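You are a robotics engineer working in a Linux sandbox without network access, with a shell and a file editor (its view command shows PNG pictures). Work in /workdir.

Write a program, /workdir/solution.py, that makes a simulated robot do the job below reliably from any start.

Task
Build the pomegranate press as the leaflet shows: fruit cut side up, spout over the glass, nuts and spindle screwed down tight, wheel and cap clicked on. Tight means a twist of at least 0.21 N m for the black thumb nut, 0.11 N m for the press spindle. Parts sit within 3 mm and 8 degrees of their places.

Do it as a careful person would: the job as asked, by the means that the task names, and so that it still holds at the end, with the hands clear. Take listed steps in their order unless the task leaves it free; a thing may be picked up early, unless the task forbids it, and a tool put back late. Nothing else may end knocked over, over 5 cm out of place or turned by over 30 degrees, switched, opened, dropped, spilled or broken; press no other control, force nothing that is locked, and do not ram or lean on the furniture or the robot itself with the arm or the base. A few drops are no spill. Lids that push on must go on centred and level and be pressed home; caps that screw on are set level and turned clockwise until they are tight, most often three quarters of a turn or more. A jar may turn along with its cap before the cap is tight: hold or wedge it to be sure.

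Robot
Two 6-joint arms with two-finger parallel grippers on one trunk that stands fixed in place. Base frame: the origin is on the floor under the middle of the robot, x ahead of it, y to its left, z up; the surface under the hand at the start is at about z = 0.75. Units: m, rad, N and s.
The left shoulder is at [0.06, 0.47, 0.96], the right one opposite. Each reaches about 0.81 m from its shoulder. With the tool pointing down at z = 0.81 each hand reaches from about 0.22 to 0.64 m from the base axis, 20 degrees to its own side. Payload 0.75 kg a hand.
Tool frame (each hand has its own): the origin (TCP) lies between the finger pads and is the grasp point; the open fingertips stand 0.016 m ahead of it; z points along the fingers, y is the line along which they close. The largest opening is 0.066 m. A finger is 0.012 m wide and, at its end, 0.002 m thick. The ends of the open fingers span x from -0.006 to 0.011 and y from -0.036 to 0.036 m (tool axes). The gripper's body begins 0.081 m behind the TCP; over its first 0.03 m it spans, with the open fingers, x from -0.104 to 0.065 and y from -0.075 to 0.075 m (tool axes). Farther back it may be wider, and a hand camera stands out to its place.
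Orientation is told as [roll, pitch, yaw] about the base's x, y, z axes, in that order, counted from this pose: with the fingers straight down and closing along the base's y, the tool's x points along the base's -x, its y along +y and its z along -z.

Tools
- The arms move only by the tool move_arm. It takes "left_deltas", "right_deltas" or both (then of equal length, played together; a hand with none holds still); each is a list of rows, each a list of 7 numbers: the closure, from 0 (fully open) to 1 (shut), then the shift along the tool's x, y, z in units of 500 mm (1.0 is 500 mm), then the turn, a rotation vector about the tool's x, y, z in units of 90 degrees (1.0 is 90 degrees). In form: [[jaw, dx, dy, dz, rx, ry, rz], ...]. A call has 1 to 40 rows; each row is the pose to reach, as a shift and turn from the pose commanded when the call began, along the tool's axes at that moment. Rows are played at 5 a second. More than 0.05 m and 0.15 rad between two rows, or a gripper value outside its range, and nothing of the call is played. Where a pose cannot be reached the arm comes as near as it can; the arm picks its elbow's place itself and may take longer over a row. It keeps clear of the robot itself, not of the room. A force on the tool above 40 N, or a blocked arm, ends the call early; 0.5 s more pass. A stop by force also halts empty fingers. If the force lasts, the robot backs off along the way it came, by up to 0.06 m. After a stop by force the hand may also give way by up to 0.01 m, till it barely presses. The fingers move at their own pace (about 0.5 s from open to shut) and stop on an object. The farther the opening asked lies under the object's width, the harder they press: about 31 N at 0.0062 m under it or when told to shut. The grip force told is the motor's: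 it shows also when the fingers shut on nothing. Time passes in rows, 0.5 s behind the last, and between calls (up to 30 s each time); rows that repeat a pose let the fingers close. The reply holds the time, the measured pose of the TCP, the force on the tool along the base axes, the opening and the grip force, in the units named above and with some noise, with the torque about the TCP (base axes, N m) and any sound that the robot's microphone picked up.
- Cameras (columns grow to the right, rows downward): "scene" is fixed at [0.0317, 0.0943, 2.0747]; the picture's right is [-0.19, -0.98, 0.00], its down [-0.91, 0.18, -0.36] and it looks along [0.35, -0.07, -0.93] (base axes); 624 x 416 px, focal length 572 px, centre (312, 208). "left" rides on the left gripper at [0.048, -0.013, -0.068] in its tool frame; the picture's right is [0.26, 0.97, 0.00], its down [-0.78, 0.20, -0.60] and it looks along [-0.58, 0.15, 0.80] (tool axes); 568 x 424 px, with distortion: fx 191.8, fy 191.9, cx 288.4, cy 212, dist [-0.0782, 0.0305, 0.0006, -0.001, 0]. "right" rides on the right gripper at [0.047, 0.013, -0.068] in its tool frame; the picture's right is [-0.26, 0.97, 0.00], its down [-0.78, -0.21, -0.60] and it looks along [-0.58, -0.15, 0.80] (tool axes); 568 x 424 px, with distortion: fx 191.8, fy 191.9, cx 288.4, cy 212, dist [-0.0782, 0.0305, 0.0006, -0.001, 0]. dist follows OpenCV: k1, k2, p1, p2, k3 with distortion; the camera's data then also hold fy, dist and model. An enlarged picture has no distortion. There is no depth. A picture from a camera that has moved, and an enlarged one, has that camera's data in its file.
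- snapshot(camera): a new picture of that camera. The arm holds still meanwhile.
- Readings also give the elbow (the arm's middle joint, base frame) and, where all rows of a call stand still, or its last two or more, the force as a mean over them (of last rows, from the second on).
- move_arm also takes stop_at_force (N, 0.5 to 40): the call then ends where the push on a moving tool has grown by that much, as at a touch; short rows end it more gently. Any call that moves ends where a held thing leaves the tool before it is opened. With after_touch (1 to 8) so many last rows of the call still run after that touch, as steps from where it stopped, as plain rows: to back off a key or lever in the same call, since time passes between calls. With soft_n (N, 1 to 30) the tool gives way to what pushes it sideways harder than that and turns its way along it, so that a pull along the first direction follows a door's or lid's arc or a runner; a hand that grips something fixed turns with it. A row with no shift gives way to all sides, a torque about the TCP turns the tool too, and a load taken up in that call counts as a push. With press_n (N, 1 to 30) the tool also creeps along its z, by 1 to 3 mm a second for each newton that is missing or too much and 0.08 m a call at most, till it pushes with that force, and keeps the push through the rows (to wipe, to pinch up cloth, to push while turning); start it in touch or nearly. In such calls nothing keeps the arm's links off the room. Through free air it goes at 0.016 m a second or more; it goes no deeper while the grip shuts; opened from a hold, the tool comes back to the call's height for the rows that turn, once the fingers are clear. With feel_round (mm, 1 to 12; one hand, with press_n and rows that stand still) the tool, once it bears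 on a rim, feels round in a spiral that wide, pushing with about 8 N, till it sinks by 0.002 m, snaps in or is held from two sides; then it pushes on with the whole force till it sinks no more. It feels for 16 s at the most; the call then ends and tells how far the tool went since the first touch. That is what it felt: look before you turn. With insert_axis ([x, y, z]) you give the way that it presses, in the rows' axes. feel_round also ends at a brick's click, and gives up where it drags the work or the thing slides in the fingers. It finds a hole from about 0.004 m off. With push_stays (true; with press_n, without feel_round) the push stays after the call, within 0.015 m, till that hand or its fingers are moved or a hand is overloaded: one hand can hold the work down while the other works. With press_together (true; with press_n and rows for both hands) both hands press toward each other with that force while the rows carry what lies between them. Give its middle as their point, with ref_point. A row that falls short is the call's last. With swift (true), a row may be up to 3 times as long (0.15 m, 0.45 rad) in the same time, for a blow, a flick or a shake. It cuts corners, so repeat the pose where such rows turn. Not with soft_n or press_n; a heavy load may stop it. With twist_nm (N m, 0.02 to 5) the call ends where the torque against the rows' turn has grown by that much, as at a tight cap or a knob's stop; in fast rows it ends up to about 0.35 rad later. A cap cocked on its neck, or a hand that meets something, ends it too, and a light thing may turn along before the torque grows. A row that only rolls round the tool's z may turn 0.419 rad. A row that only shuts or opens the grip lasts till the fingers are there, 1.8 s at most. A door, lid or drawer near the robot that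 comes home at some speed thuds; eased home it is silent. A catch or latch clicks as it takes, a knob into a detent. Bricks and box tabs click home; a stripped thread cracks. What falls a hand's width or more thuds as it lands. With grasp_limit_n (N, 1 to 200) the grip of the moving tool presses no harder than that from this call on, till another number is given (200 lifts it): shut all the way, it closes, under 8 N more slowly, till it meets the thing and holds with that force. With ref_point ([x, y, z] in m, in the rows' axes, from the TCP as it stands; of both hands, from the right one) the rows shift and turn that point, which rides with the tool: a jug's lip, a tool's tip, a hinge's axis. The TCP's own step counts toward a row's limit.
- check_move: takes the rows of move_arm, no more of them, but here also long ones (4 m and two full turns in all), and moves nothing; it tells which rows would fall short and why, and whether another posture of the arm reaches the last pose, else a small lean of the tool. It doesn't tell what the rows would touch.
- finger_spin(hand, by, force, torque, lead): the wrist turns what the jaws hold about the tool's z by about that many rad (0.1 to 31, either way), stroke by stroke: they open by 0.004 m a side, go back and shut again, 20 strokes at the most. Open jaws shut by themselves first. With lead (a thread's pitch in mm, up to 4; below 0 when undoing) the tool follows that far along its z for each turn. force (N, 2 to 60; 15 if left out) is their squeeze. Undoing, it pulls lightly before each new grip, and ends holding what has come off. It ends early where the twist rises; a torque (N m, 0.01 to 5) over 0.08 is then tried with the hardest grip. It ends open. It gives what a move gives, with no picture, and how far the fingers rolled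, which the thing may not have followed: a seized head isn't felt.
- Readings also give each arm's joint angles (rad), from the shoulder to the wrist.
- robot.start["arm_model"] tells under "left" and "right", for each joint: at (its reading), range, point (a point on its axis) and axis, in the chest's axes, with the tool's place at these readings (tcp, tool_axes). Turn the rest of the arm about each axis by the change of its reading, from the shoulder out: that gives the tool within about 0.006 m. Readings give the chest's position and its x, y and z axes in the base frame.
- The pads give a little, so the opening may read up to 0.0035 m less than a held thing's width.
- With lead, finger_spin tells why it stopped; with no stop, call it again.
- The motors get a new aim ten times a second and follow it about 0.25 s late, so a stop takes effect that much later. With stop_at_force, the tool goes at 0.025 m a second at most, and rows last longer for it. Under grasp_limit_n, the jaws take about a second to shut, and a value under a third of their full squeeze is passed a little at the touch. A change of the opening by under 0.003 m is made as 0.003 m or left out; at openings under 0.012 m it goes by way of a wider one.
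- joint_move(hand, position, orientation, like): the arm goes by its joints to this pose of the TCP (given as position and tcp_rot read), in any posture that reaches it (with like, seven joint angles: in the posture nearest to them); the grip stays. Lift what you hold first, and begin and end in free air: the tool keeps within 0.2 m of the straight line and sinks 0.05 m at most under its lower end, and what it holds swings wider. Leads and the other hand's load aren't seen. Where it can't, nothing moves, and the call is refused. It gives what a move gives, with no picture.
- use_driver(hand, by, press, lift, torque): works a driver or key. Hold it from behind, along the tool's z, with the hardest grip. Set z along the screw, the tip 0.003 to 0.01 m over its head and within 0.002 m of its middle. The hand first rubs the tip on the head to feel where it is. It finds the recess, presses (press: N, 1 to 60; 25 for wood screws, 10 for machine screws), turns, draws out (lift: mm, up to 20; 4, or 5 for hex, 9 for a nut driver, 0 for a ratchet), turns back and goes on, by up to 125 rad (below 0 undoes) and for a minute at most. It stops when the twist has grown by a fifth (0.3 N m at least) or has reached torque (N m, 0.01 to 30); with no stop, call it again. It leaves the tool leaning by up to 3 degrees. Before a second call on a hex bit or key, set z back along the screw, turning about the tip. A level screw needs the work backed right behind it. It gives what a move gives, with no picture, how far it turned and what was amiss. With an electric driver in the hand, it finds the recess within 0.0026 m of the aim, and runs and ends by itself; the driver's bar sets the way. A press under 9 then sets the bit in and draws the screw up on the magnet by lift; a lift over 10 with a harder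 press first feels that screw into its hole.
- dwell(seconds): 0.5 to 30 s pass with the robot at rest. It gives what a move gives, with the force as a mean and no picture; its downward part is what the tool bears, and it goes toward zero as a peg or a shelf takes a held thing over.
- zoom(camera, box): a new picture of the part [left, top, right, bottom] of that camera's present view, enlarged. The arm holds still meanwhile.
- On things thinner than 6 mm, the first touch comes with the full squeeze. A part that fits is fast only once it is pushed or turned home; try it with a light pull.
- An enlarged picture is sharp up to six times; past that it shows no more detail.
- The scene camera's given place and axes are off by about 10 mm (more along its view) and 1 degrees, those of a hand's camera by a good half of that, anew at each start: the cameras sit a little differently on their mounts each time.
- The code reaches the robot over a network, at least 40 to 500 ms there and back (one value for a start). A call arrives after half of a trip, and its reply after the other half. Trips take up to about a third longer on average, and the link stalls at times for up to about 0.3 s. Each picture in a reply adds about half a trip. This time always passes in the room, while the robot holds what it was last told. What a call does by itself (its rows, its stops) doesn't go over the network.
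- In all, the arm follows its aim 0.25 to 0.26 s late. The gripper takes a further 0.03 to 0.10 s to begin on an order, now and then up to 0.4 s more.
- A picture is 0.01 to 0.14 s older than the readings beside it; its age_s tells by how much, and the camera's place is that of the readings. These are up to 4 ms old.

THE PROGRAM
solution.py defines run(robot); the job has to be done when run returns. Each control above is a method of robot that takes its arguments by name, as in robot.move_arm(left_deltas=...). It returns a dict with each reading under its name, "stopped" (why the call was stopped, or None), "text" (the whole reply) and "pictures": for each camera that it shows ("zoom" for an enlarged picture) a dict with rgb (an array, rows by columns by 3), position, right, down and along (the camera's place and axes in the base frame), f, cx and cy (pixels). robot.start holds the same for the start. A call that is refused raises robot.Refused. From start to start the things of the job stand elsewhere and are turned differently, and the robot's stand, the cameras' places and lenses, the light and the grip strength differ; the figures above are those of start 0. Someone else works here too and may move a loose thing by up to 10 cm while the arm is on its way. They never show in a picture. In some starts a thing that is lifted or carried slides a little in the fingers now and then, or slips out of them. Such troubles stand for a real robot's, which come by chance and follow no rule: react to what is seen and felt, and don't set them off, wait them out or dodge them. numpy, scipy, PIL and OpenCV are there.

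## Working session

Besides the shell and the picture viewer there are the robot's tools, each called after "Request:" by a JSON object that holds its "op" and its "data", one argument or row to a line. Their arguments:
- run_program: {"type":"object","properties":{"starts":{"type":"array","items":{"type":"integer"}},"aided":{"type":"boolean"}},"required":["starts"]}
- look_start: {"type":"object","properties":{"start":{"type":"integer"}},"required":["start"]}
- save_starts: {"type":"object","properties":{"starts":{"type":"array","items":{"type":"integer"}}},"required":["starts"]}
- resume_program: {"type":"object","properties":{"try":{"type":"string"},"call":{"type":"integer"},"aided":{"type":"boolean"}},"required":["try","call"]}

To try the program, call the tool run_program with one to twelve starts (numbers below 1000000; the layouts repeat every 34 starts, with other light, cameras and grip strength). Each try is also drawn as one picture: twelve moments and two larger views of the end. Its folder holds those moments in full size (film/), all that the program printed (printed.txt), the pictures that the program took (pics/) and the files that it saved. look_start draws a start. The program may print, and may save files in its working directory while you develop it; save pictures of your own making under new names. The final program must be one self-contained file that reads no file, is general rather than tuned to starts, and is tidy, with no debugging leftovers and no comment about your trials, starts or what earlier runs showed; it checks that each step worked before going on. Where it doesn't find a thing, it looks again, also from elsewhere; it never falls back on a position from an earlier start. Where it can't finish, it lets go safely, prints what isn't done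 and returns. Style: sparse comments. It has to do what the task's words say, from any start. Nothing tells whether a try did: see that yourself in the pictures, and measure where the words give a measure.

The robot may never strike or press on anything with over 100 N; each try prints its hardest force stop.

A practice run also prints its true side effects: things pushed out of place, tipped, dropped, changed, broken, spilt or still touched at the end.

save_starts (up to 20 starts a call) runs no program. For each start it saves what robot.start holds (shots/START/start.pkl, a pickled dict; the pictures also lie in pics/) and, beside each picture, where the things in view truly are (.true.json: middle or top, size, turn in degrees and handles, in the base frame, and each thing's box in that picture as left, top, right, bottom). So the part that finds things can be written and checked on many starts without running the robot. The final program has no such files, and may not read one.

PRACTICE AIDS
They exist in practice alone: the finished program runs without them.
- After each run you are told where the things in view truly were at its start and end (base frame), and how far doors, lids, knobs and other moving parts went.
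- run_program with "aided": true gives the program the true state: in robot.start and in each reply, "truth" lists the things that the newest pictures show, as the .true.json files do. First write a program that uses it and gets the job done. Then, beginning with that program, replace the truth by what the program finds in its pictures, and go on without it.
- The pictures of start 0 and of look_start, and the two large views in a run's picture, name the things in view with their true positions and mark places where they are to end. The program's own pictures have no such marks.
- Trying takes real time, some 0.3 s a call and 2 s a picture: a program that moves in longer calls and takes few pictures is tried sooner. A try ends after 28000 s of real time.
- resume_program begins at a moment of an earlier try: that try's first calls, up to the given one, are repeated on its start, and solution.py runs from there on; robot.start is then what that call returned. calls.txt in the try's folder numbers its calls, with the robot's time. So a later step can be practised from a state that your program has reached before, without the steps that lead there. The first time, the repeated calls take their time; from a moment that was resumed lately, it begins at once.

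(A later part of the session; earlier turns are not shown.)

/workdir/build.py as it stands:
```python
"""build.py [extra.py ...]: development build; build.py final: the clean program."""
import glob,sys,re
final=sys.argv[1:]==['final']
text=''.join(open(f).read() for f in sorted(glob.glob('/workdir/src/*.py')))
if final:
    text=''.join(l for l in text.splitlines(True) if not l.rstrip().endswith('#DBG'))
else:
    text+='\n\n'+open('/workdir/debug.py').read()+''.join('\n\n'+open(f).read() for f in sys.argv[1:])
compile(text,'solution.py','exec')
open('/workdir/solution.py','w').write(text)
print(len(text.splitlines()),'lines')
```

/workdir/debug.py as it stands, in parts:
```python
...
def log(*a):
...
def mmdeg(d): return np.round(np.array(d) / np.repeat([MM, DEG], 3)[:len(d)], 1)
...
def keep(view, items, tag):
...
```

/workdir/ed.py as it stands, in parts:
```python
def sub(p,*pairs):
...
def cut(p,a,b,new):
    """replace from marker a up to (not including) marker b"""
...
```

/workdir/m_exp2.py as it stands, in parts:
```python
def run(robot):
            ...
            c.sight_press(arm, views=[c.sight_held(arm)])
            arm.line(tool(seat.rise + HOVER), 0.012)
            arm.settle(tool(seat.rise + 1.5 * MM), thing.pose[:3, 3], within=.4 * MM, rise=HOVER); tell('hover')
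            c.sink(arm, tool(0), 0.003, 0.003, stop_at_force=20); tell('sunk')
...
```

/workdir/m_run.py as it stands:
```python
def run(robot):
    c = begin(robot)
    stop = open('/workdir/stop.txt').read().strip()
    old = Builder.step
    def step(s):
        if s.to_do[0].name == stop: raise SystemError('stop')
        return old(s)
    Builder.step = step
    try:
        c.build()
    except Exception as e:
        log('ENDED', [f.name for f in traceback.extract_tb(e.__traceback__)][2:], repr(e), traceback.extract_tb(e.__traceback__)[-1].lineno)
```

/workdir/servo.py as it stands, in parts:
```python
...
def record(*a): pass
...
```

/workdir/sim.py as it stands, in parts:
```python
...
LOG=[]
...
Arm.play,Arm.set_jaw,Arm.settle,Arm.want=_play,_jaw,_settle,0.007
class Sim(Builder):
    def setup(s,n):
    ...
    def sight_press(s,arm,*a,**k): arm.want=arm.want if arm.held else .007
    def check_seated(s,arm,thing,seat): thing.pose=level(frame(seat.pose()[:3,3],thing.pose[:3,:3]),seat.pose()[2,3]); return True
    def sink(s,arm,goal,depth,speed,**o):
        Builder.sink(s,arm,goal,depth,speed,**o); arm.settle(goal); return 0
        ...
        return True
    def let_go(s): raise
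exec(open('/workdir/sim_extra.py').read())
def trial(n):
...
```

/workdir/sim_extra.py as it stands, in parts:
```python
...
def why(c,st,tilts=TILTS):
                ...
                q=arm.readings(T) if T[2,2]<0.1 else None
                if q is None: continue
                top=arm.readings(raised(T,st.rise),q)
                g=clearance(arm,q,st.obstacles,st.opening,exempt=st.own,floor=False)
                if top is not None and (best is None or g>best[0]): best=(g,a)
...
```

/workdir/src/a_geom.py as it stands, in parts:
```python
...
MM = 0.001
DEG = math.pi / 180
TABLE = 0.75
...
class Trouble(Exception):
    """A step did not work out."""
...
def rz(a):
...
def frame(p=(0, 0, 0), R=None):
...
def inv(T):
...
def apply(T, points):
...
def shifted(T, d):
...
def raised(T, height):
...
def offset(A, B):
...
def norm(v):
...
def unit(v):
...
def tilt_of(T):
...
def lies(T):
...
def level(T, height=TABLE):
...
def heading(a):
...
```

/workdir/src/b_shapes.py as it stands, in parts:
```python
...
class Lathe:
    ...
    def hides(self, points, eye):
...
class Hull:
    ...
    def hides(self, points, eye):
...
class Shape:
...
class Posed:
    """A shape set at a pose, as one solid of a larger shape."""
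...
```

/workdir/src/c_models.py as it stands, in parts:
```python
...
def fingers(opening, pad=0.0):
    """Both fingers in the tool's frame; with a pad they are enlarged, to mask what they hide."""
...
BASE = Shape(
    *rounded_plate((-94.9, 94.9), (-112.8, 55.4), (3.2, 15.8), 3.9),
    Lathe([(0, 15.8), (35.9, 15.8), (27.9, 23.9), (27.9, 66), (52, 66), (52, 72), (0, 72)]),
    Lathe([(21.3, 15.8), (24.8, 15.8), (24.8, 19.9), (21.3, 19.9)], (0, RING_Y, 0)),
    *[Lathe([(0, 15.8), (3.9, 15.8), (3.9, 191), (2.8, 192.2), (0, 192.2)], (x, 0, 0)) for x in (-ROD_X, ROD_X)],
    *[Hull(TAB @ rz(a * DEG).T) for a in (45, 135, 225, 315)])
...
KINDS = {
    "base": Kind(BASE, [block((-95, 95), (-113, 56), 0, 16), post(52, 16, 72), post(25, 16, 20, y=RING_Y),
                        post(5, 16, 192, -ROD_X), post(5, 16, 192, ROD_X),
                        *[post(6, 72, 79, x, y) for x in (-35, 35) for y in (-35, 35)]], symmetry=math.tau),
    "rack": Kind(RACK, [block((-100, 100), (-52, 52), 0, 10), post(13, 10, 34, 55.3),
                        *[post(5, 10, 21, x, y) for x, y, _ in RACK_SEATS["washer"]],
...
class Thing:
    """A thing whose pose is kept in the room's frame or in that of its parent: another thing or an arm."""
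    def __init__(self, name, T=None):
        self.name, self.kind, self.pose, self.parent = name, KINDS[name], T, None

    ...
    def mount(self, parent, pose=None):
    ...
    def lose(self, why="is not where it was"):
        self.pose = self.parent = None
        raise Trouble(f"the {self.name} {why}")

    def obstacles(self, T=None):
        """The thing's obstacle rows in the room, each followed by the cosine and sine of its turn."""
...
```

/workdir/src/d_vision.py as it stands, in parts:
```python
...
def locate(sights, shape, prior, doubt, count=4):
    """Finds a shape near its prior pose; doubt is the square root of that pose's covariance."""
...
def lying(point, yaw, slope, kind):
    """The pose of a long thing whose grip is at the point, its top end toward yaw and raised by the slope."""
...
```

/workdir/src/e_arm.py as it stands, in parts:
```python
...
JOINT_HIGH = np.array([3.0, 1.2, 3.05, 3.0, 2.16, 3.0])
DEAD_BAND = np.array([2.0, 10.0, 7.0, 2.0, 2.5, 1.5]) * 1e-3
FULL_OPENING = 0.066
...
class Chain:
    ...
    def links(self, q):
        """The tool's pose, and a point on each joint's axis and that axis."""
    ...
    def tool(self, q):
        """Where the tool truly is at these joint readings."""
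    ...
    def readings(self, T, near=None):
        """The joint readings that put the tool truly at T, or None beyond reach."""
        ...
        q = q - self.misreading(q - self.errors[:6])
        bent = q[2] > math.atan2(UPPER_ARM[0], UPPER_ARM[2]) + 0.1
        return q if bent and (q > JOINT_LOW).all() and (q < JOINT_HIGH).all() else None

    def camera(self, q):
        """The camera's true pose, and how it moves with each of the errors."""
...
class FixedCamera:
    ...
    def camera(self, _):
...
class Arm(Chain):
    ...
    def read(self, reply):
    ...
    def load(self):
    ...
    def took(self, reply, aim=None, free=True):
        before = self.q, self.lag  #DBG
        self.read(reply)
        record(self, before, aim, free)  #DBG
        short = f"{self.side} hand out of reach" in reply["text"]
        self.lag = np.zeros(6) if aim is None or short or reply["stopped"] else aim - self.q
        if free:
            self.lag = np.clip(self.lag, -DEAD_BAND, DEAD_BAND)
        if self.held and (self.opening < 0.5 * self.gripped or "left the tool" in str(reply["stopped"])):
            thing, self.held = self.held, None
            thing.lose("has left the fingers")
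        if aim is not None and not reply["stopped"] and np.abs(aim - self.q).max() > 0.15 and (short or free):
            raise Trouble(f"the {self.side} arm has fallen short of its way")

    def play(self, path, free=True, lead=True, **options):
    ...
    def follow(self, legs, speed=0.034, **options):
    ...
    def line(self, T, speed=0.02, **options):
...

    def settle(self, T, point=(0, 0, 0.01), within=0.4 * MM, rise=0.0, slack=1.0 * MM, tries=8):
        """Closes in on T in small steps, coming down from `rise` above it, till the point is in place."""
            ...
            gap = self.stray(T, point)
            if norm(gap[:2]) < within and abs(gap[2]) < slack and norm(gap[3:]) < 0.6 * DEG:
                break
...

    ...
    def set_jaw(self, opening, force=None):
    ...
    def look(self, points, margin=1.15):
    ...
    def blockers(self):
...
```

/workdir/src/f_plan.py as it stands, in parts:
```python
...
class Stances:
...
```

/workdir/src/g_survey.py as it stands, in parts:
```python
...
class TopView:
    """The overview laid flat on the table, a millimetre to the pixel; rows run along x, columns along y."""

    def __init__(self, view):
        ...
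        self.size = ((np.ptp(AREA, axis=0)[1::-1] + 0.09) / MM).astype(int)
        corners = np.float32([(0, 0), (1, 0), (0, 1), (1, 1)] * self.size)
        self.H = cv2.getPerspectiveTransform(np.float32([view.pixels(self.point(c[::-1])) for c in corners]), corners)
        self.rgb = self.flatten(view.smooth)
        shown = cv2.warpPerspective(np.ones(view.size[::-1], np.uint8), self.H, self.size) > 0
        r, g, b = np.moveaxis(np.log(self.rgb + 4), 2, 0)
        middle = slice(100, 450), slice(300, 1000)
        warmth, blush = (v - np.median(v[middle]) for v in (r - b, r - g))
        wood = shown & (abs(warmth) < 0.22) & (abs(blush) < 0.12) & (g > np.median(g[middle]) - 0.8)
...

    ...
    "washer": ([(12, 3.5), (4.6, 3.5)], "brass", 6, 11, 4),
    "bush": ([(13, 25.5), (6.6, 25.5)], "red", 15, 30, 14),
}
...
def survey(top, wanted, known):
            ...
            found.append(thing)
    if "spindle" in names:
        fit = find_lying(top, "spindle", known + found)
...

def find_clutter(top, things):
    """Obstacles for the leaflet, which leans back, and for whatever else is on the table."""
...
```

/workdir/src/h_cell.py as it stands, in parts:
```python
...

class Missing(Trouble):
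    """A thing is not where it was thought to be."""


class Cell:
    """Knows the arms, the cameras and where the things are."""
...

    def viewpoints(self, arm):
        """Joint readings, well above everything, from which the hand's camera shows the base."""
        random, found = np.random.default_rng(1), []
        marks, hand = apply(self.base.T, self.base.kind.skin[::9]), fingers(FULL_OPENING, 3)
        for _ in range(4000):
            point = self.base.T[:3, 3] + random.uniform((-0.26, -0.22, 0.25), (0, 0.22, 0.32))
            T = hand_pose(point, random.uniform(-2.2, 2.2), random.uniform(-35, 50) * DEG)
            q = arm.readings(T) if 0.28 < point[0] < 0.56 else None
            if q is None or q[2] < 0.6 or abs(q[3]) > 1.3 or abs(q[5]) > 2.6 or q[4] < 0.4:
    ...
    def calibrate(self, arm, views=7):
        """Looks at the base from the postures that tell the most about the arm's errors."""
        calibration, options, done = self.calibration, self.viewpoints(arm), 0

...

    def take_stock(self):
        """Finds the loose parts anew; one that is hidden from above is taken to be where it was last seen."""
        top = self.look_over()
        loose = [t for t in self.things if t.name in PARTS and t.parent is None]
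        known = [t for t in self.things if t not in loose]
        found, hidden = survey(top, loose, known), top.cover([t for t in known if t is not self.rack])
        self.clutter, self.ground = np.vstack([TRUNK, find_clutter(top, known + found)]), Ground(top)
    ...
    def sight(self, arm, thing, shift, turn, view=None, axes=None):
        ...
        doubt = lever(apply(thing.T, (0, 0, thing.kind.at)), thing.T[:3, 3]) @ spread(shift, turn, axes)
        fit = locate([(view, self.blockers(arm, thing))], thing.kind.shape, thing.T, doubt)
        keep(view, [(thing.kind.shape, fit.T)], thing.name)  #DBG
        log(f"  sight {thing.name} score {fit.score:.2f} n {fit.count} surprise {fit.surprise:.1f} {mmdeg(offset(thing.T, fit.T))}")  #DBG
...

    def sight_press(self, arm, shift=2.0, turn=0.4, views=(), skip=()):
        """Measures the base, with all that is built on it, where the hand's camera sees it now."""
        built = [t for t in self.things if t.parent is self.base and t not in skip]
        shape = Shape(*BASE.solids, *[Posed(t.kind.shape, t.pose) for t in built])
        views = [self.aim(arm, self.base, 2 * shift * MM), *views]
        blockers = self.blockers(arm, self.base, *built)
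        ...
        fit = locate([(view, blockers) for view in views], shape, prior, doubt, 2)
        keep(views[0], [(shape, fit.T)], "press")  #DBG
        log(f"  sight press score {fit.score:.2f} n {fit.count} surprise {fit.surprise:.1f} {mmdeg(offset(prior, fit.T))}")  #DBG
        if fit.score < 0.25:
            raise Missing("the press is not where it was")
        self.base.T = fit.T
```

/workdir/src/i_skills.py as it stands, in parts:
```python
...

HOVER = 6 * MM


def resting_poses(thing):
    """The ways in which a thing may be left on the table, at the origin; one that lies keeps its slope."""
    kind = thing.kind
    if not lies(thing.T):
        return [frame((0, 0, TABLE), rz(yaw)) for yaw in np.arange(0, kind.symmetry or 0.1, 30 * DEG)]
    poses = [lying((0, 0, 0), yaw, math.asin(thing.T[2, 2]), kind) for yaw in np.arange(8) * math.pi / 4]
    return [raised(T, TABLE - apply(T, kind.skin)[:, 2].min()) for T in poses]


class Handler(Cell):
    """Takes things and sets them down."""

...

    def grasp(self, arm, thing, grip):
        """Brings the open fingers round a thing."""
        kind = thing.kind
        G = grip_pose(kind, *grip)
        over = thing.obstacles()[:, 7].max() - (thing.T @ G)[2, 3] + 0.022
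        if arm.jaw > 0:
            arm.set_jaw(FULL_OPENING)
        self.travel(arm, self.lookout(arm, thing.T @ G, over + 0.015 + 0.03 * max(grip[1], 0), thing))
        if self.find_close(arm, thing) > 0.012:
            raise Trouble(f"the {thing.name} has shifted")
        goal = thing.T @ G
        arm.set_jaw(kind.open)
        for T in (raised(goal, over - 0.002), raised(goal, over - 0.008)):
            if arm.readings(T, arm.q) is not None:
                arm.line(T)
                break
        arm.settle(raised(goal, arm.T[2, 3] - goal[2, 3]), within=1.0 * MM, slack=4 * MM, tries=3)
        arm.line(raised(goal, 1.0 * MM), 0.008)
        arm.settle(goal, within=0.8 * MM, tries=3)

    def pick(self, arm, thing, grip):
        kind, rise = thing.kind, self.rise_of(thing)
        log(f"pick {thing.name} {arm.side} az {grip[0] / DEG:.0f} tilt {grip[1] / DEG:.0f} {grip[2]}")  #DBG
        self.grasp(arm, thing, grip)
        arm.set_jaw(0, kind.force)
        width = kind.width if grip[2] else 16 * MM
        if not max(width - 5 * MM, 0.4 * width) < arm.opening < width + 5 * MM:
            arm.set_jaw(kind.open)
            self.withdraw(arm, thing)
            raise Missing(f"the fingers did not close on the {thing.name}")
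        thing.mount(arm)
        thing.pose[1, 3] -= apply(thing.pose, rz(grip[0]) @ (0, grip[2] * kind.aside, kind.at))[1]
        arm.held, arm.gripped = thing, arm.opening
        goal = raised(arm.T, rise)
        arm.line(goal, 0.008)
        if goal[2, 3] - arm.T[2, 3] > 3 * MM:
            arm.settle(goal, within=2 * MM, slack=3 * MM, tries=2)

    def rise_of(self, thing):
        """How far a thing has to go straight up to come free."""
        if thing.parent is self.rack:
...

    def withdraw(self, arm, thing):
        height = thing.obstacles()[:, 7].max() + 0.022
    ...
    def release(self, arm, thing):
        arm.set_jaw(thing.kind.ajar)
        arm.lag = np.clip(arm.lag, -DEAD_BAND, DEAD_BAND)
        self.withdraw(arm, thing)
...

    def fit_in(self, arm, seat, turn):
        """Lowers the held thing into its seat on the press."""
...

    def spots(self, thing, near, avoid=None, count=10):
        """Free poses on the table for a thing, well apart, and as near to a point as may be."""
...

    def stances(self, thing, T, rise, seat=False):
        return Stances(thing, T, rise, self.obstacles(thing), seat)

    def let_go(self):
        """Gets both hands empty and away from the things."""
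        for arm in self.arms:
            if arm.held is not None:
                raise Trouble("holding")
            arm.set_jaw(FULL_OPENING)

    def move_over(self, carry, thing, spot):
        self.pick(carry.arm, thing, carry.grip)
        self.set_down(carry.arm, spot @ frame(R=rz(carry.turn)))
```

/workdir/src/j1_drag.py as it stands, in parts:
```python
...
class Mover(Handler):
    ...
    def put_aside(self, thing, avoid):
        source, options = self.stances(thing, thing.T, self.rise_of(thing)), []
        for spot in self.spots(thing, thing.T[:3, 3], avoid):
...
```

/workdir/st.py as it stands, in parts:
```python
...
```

```bash
cd /workdir && cp -r src src_031 && cat ed.py && cat > p1.py <<'E'
from ed import *
sub('e_arm.py',
'np.array([2.0, 10.0, 7.0, 2.0, 2.5, 1.5]) * 1e-3','np.array([1.7, 11.5, 4.5, 1.3, 1.8, 1.3]) * 1e-3',
'UPPER_ARM[2]) + 0.1\n','UPPER_ARM[2]) + 0.17\n',
'''        before = self.q, self.lag  #DBG
        self.read(reply)
        record(self, before, aim, free)  #DBG
''','''        before = self.q
        self.read(reply)
''',
'''            self.lag = np.clip(self.lag, -DEAD_BAND, DEAD_BAND)
        if self.held''','''            self.relax(1.0 if np.abs(self.q - before).max() > 0.05 else 0.5)
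        if self.held''',
'''        if aim is not None and not reply["stopped"] and np.abs(aim - self.q).max() > 0.15 and (short or free):
            raise Trouble(f"the {self.side} arm has fallen short of its way")
''','''        if aim is not None and not reply["stopped"] and (short or free):
            miss = offset(self.links(self.q)[0], self.links(aim)[0])
            if norm(miss[:3]) > 0.03 or norm(miss[3:]) > 0.15:
                raise Trouble(f"the {self.side} arm has fallen short of its way")

    def relax(self, share=1.0):
        """A free arm trails its aim by the dead band at most, so the rest of the lag is an error of reckoning."""
        self.lag += share * (np.clip(self.lag, -DEAD_BAND, DEAD_BAND) - self.lag)
''',
'within=0.4 * MM, rise=0.0, slack=1.0 * MM, tries=8','within=0.6 * MM, rise=0.0, slack=1.5 * MM, tries=5',
'norm(gap[3:]) < 0.6 * DEG','norm(gap[3:]) < 0.8 * DEG')
sub('j1_drag.py','arm.lag = np.clip(arm.lag, -DEAD_BAND, DEAD_BAND)','arm.relax()')

# top view of any camera
cut('g_survey.py','        corners = np.float32([(0, 0), (1, 0)','        self.rgb = self.flatten','''        lens = np.array([[view.f, 0, view.centre[0]], [0, view.f, view.centre[1]], [0, 0, 1]])
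        self.H = np.linalg.inv(lens @ inv(view.T)[:3] @ np.c_[[0, MM, 0, 0], [MM, 0, 0, 0], [*self.origin, 1]])
''')
sub('g_survey.py',
'''        middle = slice(100, 450), slice(300, 1000)
''','''        middle = shown & (g > np.percentile(g[shown], 80) - 0.8)
        middle[:100] = middle[450:] = False
''',
'"""The overview laid flat','"""A picture laid flat',
'''    "bush": (''','''    "column": ([(9.5, 139.5), (4.6, 139.5)], "steel", 5, 9, 140),
    "bush": (''')
cut('g_survey.py','    if "spindle" in names:','def find_clutter','''    for name in ("spindle", "column"):
        if sum(t.name == name for t in found) < names.count(name):
            fit = find_lying(top, name, known + found)
            if not familiar(name, fit.T):  #DBG
                log(f"found lying {name} {fit.score:.2f} {fit.T[:3, 3] * 1e3} tilt {tilt_of(fit.T) / DEG:.0f}")  #DBG
            found += [Thing(name, fit.T)] if fit.score > 0.48 else []
    return found


''')

sub('h_cell.py','''class Missing(Trouble):
    """A thing is not where it was thought to be."""


''','',
'options, done = self.calibration, self.viewpoints(arm), 0','done = self.calibration, 0\n        options = self.viewpoints(arm, self.base.T[:3, 3], apply(self.base.T, self.base.kind.skin[::9]))',
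'''    def viewpoints(self, arm):
        """Joint readings, well above everything, from which the hand's camera shows the base."""
        random, found = np.random.default_rng(1), []
        marks, hand = apply(self.base.T, self.base.kind.skin[::9]), fingers(FULL_OPENING, 3)
''','''    def viewpoints(self, arm, place, marks):
        """Joint readings, well above everything near a place, from which the hand's camera shows these marks."""
        random, found, hand = np.random.default_rng(1), [], fingers(FULL_OPENING, 3)
''',
'point = self.base.T[:3, 3] + random','point = place + random',
'if 0.28 < point[0] < 0.56 else','if 0.28 < point[0] < 0.6 else',
'''        top = self.look_over()
        loose =''','''        top = self.look_over()
        self.follow_up(top, self.base, find_base)
        self.follow_up(top, self.rack, find_rack)
        loose =''',
'''    def take_stock(self):''','''    def assembly(self, carrier, skip=None):
        """The shape of the base or the rack with all that sits on it, and those things."""
        things = [t for t in self.things if t.parent is carrier and t is not skip]
        return Shape(*carrier.kind.shape.solids, *[Posed(t.kind.shape, t.pose) for t in things]), things

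    def follow_up(self, top, carrier, finder):
        """Notices when the base or the rack has been moved."""
        shape, _ = self.assembly(carrier)
        fit = top.fit(shape, level(carrier.T), shift=3, turn=1)
        log(f"  {carrier.name} {fit.score:.2f} {mmdeg(offset(level(carrier.T), fit.T))}")  #DBG
        anew = finder(top) if fit.score < 0.4 else None
        if anew is not None:
            anew = top.fit(shape, level(anew.T), shift=3, turn=1)
            log(f"  {carrier.name} anew {anew.score:.2f} {mmdeg(offset(level(carrier.T), anew.T))}")  #DBG
            fit = anew if anew.score > fit.score + 0.1 else fit
        move = offset(carrier.T, fit.T)
        if fit.score > 0.3 and (norm(move[:2]) > 5 * MM or abs(move[5]) > 2 * DEG):
            carrier.T = level(fit.T)

    def search(self, thing):
        """Looks for a thing with the hands' cameras, first where the press and the rack hide the table from above."""
        eye, known = self.camera.nominal[:3, 3], [t for t in self.things if t.T is not None]
        behind = [level(t.T)[:3, 3] + 0.11 * unit((t.T[:3, 3] - eye) * (1, 1, 0)) for t in (self.base, self.rack)]
        for place in behind + [np.array([0.48, y, TABLE]) for y in (0.35, 0.05, -0.25)]:
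            marks = place + [0.06 * heading(a) for a in range(6)]

            def worth(option):
                C = option[0].camera(option[1])[0]
                hidden = np.any([t.kind.shape.hides(apply(inv(t.T), marks), apply(inv(t.T), C[:3, 3])) for t in known], 0)
                return unit(C[:3, 3] - place)[2] - C[2, 2] - hidden.mean()

            options = [(arm, q) for arm in self.arms for q in self.viewpoints(arm, place + (0.1, 0, 0), marks)[:40]]
            if options:
                arm, q = max(options, key=worth)
                self.travel(arm, q, gap=0.035)
                view = arm.look(place + 2.5 * (marks - place))
                keep(view, [], "search")  #DBG
                for found in survey(TopView(view), [thing], known):
                    thing.T = found.T
                    return
        raise Trouble(f"the {thing.name} is not to be seen")

    def take_stock(self):''',
'''        fit = locate([(view, self.blockers(arm, thing))], thing.kind.shape, thing.T, doubt)
''','''        sights = [(view, self.blockers(arm, thing))]
        fit = locate(sights, thing.kind.shape, thing.T, doubt)
        if fit.score < 0.5:
            wider = locate(sights, thing.kind.shape, thing.T, 4 * doubt, 8)
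            log(f"  wider {fit.score:.2f} {wider.score:.2f} n {fit.count} {wider.count} {mmdeg(offset(fit.T, wider.T))}")  #DBG
            fit = wider if wider.score > fit.score + 0.15 and wider.count > 0.6 * fit.count else fit
''',
'''views=(), skip=()):''','''views=(), skip=None):''',
'''        built = [t for t in self.things if t.parent is self.base and t not in skip]
        shape = Shape(*BASE.solids, *[Posed(t.kind.shape, t.pose) for t in built])
''','''        shape, built = self.assembly(self.base, skip)
''',
'''        keep(views[0], [(shape, fit.T)], "press")  #DBG
''','''        [keep(view, [(shape, fit.T)], "press") for view in views[::2]]  #DBG
''',
'raise Missing(','raise Trouble(')

cut('i_skills.py','HOVER = 6 * MM','class Handler','''HOVER = 6 * MM


def resting_poses(thing):
    """The ways in which a thing may be left on the table, at the origin."""
    kind = thing.kind
    if thing.name != "spindle" and not (thing.name == "column" and lies(thing.T)):
        return [frame((0, 0, TABLE), rz(yaw)) for yaw in np.arange(0, kind.symmetry or 0.1, 30 * DEG)]
    slope = math.asin(thing.T[2, 2]) if abs(thing.T[2, 2]) < 0.25 else 10 * DEG * (thing.name == "spindle")
    poses = [lying((0, 0, 0), yaw, slope, kind) for yaw in np.arange(8) * math.pi / 4]
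    return [raised(T, TABLE - apply(T, kind.skin)[:, 2].min()) for T in poses]


''')
sub('i_skills.py',
'''        if fit.score < 0.25:
            thing.lose()
        thing.T = fit.T if''','''        if fit.score < 0.25:
            thing.lose()
        thing.T = fit.T if''')
cut('i_skills.py','    def grasp(self','    def withdraw(','''    def grasp(self, arm, thing, grip):
        """Looks closely at a thing and brings the open fingers round it."""
        goal = thing.T @ grip_pose(thing.kind, *grip)
        over = thing.obstacles()[:, 7].max() - goal[2, 3] + 0.022
        if arm.jaw > 0:
            arm.set_jaw(FULL_OPENING)
        self.travel(arm, self.lookout(arm, goal, over + 0.015 + 0.03 * max(grip[1], 0), thing))
        if self.find_close(arm, thing) > 0.012:
            raise Trouble(f"the {thing.name} has shifted")
        self.reach_round(arm, thing, grip)

    def reach_round(self, arm, thing, grip):
        goal = thing.T @ grip_pose(thing.kind, *grip)
        over = thing.obstacles()[:, 7].max() - goal[2, 3] + 0.022
        arm.set_jaw(thing.kind.ajar if thing.parent is self.base else thing.kind.open)
        for T in (raised(goal, over - 0.002), raised(goal, over - 0.008)):
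            if arm.readings(T, arm.q) is not None:
                arm.line(T)
                break
        arm.settle(raised(goal, arm.T[2, 3] - goal[2, 3]), within=1.0 * MM, slack=4 * MM, tries=3)
        arm.line(raised(goal, 1.0 * MM), 0.008)
        arm.settle(goal, within=0.8 * MM, slack=1.2 * MM, tries=4)

    def close_on(self, arm, thing, grip):
        kind, width = thing.kind, thing.kind.width if grip[2] else 16 * MM
        arm.set_jaw(0, kind.force)
        if not max(width - 5 * MM, 0.4 * width) < arm.opening < width + 5 * MM:
            self.release(arm, thing)
            raise Trouble(f"the fingers did not close on the {thing.name}")
        thing.mount(arm)
        thing.pose[1, 3] -= apply(thing.pose, rz(grip[0]) @ (0, grip[2] * kind.aside, kind.at))[1]
        arm.held, arm.gripped = thing, arm.opening

    def pick(self, arm, thing, grip):
        log(f"pick {thing.name} {arm.side} az {grip[0] / DEG:.0f} tilt {grip[1] / DEG:.0f} {grip[2]}")  #DBG
        rise = self.rise_of(thing)
        self.grasp(arm, thing, grip)
        self.close_on(arm, thing, grip)
        goal = raised(arm.T, rise)
        arm.line(goal, 0.008)
        if goal[2, 3] - arm.T[2, 3] > 3 * MM:
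            arm.settle(goal, within=2 * MM, slack=3 * MM, tries=2)

    def rise_of(self, thing):
        """How far a thing has to go straight up to come free."""
        if thing.parent is self.rack:
            return (0.045 if thing.name == "column" else 0.008) + HOVER
        return 0.012 if thing.parent is None else max(thing.seat.start()[2, 3] + thing.seat.rise - thing.pose[2, 3], 0) + HOVER

''')
sub('i_skills.py','arm.lag = np.clip(arm.lag, -DEAD_BAND, DEAD_BAND)','arm.relax()')
cut('i_skills.py','    def fit_in(self','    def spots(self','')
cut('i_skills.py','    def stances(self',None,'''    def stances(self, thing, T, rise, seat=False):
        return Stances(thing, T, rise, self.obstacles(thing), seat)

    def source(self, thing):
        return self.stances(thing, thing.T, self.rise_of(thing), thing.parent is self.base)

    def move_over(self, carry, thing, spot):
        self.pick(carry.arm, thing, carry.grip)
        self.set_down(carry.arm, spot @ frame(R=rz(carry.turn)))

    def put_away(self, arm):
        """Leaves the held thing on a free spot of the table, with the grip that it has."""
        thing, options = arm.held, []
        for spot in self.spots(thing, arm.T[:3, 3]):
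            stances = self.stances(thing, spot, 0.02)
            for turn in np.arange(0, math.tau, thing.kind.symmetry or 15 * DEG):
                options.append((stances.price(arm, frame(R=rz(turn)) @ inv(thing.pose)), spot @ frame(R=rz(turn))))
        price, spot = min(options, key=lambda option: option[0], default=(math.inf, None))
        if price == math.inf:
            raise Trouble(f"there is no place to put the {thing.name} down")
        self.set_down(arm, spot)

    def let_go(self):
        """Gets both hands empty and up from the things."""
        for arm in self.arms:
            if arm.held is None and arm.jaw > 0:
                arm.set_jaw(min(arm.opening + 0.01, FULL_OPENING))
                arm.relax()
                arm.follow([lifted(arm, arm.q, max(1.0, arm.T[2, 3]))[0] or [arm.q, arm.q]])
                arm.set_jaw(FULL_OPENING)
        for arm in self.arms:
            if arm.held is not None:
                self.put_away(arm)
''')
sub('j1_drag.py','self.stances(thing, thing.T, self.rise_of(thing)), []','self.source(thing), []')
sub('c_models.py','self.name, self.kind, self.pose, self.parent = name, KINDS[name], T, None','self.name, self.kind, self.pose = name, KINDS[name], T\n        self.parent = self.seat = None')
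E
python p1.py && python build.py m_run.py
```

```text
def sub(p,*pairs):
    p='/workdir/src/'+p if not p.startswith('/') else p
    s=open(p).read()
    for a,b in zip(pairs[::2],pairs[1::2]):
        assert s.count(a)==1,(p,a,s.count(a))
        s=s.replace(a,b)
    open(p,'w').write(s)
def cut(p,a,b,new):
    """replace from marker a up to (not including) marker b"""
    p='/workdir/src/'+p
    s=open(p).read(); assert s.count(a)==1,(p,a,s.count(a))
    i=s.index(a); j=len(s) if b is None else s.index(b,i+1)
    open(p,'w').write(s[:i]+new+s[j:])
2312 lines
```

```bash
cd /workdir && ls src && grep -n 'def \|^class ' src/i_skills.py src/j2_screw.py src/k_job.py | cut -c1-110 && grep -n 'Missing\|check_seated\|fit_in\|slide_down' src/*.py | cut -c1-140
```

```text
a_geom.py
b_shapes.py
c_models.py
d_vision.py
e_arm.py
f_plan.py
g_survey.py
h_cell.py
i_skills.py
j1_drag.py
j2_screw.py
k_job.py
src/i_skills.py:8:def resting_poses(thing):
src/i_skills.py:18:class Handler(Cell):
src/i_skills.py:21:    def lookout(self, arm, T, height, thing=None):
src/i_skills.py:35:    def find_close(self, arm, thing):
src/i_skills.py:48:    def find_lying_close(self, arm, thing):
src/i_skills.py:60:    def grasp(self, arm, thing, grip):
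src/i_skills.py:71:    def reach_round(self, arm, thing, grip):
src/i_skills.py:83:    def close_on(self, arm, thing, grip):
src/i_skills.py:93:    def pick(self, arm, thing, grip):
src/i_skills.py:103:    def rise_of(self, thing):
src/i_skills.py:109:    def withdraw(self, arm, thing):
src/i_skills.py:115:    def sight_held(self, arm):
src/i_skills.py:124:    def put(self, arm, parent):
src/i_skills.py:129:    def release(self, arm, thing):
src/i_skills.py:135:    def sink(self, arm, goal, depth, speed, **options):
src/i_skills.py:144:    def set_down(self, arm, T):
src/i_skills.py:156:    def spots(self, thing, near, avoid=None, count=10):
src/i_skills.py:179:    def stances(self, thing, T, rise, seat=False):
src/i_skills.py:182:    def source(self, thing):
src/i_skills.py:185:    def move_over(self, carry, thing, spot):
src/i_skills.py:189:    def put_away(self, arm):
src/i_skills.py:201:    def let_go(self):
src/j2_screw.py:8:class Thread:
src/j2_screw.py:11:    def __init__(self, travel, lead, twist):
src/j2_screw.py:15:class Fastener(Mover):
src/j2_screw.py:18:    def take_upright(self, thing):
src/j2_screw.py:28:    def wind_back(self, arm, thing, start):
src/j2_screw.py:37:    def twist(self, arm, thing, angle, step, lead, force, torque):
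src/j2_screw.py:46:    def screw_down(self, thing, seat):
src/j2_screw.py:64:    def press_home(self, arm):
src/k_job.py:5:class Seat:
src/k_job.py:11:    def __init__(self, name, at, rise, play, over=(), thread=None, click=False):
src/k_job.py:16:    def pose(self):
src/k_job.py:20:    def start(self):
src/k_job.py:25:def seats():
src/k_job.py:42:class Builder(Fastener):
src/k_job.py:43:    def __init__(self, robot):
src/k_job.py:47:    def plan(self, seat):
src/k_job.py:68:    def install(self, seat):
src/k_job.py:88:    def step(self):
src/k_job.py:97:    def build(self):
src/j2_screw.py:61:        if firm < 3 or not self.check_seated(arm, thing, seat.pose()):
src/k_job.py:51:            raise Missing(f"the {seat.name} is not to be seen")
src/k_job.py:79:        self.fit_in(way.arm, seat, way.turn)
src/k_job.py:83:        if not self.check_seated(way.arm, thing, seat.start()):
```

```bash
cd /workdir && export OMP_NUM_THREADS=1 OPENBLAS_NUM_THREADS=1 && cat sim_extra.py; cat > p3.py <<'E'
from ed import *
sub('j2_fit.py','''            hover = tool(seat.rise + HOVER)
            q, focus = self.vantage(arm, hover, thing.obstacles(tool(seat.rise) @ thing.pose))
''','''            q, focus = self.vantage(arm, tool(seat.rise + HOVER), thing.obstacles(tool(seat.rise) @ thing.pose))
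''','''            arm.line(tool(seat.rise + HOVER + arm.T[2, 3] - max(hover[2, 3] + 0.01, arm.T[2, 3] - 0.01)), 0.015)
            arm.line(tool(seat.rise + HOVER), 0.01)
''','''            arm.line(tool(seat.rise + HOVER), 0.012)
''','''            if q is not None and clearance(arm, q, obstacles, arm.opening, arm.load()) > 0.01:
''','''            if q is not None and all(clearance(arm, p, obstacles, arm.opening, arm.load()) > gap for p, gap in ((q, 0.01), ((q + over) / 2, 0.004))):
''','''        obstacles, options, steps = self.obstacles(), [(-1, arm.readings(T))], np.linspace(-0.044, 0.044, 5)
''','''        over = self.lookout(arm, T, 0)
        obstacles, options, steps = self.obstacles(), [(-1, over)], np.linspace(-0.044, 0.044, 5)
''','q = arm.readings(shifted(T, shift))','q = arm.readings(shifted(T, shift), over)',
'''        if q is None:
            raise Trouble(f"the {arm.held.name} cannot be brought over its place")
''','')
s=open('/workdir/sim.py').read()
s=s.replace('''    def check_seated(s,arm,thing,seat): thing.pose=level(frame(seat.pose()[:3,3],thing.pose[:3,:3]),seat.pose()[2,3]); return True
''','''    def inspect(s,arm,thing,w):
        arm.line(arm.tool(s.lookout(arm,arm.T,0.025,thing))); thing.pose=level(frame(w[:3,3],thing.pose[:3,:3]),w[2,3]); return True
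    def press_home(s,arm,**o): return True
    def twist(s,arm,thing,*a): return True,0
    def wind_back(s,*a): pass
    def follow_up(s,*a): pass
    def build(s):
        while s.to_do:
            s.to_do[0].steps+=1; s.step(); assert not s.to_do or s.to_do[0].steps<12
''').replace("    def let_go(s): raise\n","").replace("class Sim(Builder):","Arm.look=lambda *a,**k: None\nclass Sim(Builder):")
s=s.replace("+'\\n      '+err","+' V'+' '.join(l.split()[1][1:4] for l in LOG if 'vantage' in l)+'\\n      '+err")
open('/workdir/sim.py','w').write(s)
E
python p3.py; ls -d runs/01[12]_* | tr '\n' ' '; time python sim.py 0 2 3 5
```

```text
import json
def why(c,st,tilts=TILTS):
    for arm in c.arms:
        out=[]
        for tilt in tilts:
            best=None
            for side in (1,-1) if st.thing.kind.aside else (1,):
              for a in azimuths(st.thing,side):
                T=st.T@grip_pose(st.thing.kind,a,tilt,side)
                q=arm.readings(T) if T[2,2]<0.1 else None
                if q is None: continue
                top=arm.readings(raised(T,st.rise),q)
                g=clearance(arm,q,st.obstacles,st.opening,exempt=st.own,floor=False)
                if top is not None and (best is None or g>best[0]): best=(g,a)
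            if best: out.append(f"{tilt/DEG:.0f}:{best[0]*1e3:.0f}")
        print('  ',arm.side,' '.join(out))
def explain(c):
    seat=c.to_do[0]
    for t in c.named(seat.name):
        if t.parent is c.base: continue
        print(t.name,t.T[:3,3]*1e3,'axis',t.T[:3,2].round(2).tolist(),'rack',c.rack.T[:2,3]*1e3,round(yaw_of(c.rack.T)/DEG),'in rack',(inv(c.rack.T)@t.T)[:3,3]*1e3)
        why(c,c.stances(t,t.T,c.rise_of(t)))
    print(' seat'); why(c,c.stances(t,c.base.T@seat.pose(),seat.rise+HOVER+2*MM,True))
runs/011_start0 runs/012_start1 runs/012_start10 runs/012_start12 runs/012_start13 runs/012_start15 runs/012_start16 runs/012_start17 runs/012_start19 runs/012_start3 runs/012_start5 runs/012_start6 runs/012_start7 0 61s ['[370.  24.] '] straR0 capL0 glasL0 straR0 panL0 discL-32 discL0 fruiL-12 baskL0 platL0 coluR-41 coluR-12 crosR-22 washR-32 washR0 nutR-32 nutR-22 spinR-85 wheeR-12 capL-12 V.90 .74 .19 .52 .45 .71 .64 .89 .89 .84 .73 .82 .73 .81 .80 .58 .79multiprocessing.pool.RemoteTraceback: 
"""
Traceback (most recent call last):
  File "/workdir/sim.py", line 68, in f
    def f(n): return trial(n)[0]
                     ~~~~~^^^
  File "/workdir/sim.py", line 58, in trial
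    LOG.clear(); t0=time.time(); c=Sim(R); c.setup(n); err=''
                                           ~~~~~~~^^^
  File "/workdir/sim.py", line 25, in setup
    v,B=over(n); s.top=TopView(v); s.base.T=B
        ~~~~^^^
  File "/workdir/sim.py", line 7, in over
    d=sorted(glob.glob(f'/workdir/runs/01[12]_start{n}'))[-1]
      ~~~~~~~~~~~~~~~~~~~~~~~~~~~~~~~~~~~~~~~~~~~~~~~~~~~^^^^
IndexError: list index out of range
"""

The above exception was the direct cause of the following exception:

Traceback (most recent call last):
  File "/workdir/sim.py", line 70, in <module>
    for o in Pool(2).imap(f,ns): print(o,flush=True)
             ~~~~~~~~~~~~^^^^^^
IndexError: list index out of range

real	1m2.026s
user	2m1.149s
sys	0m1.022s
```

```bash
cd /workdir && python build.py m_run.py
```

```text
2465 lines
```

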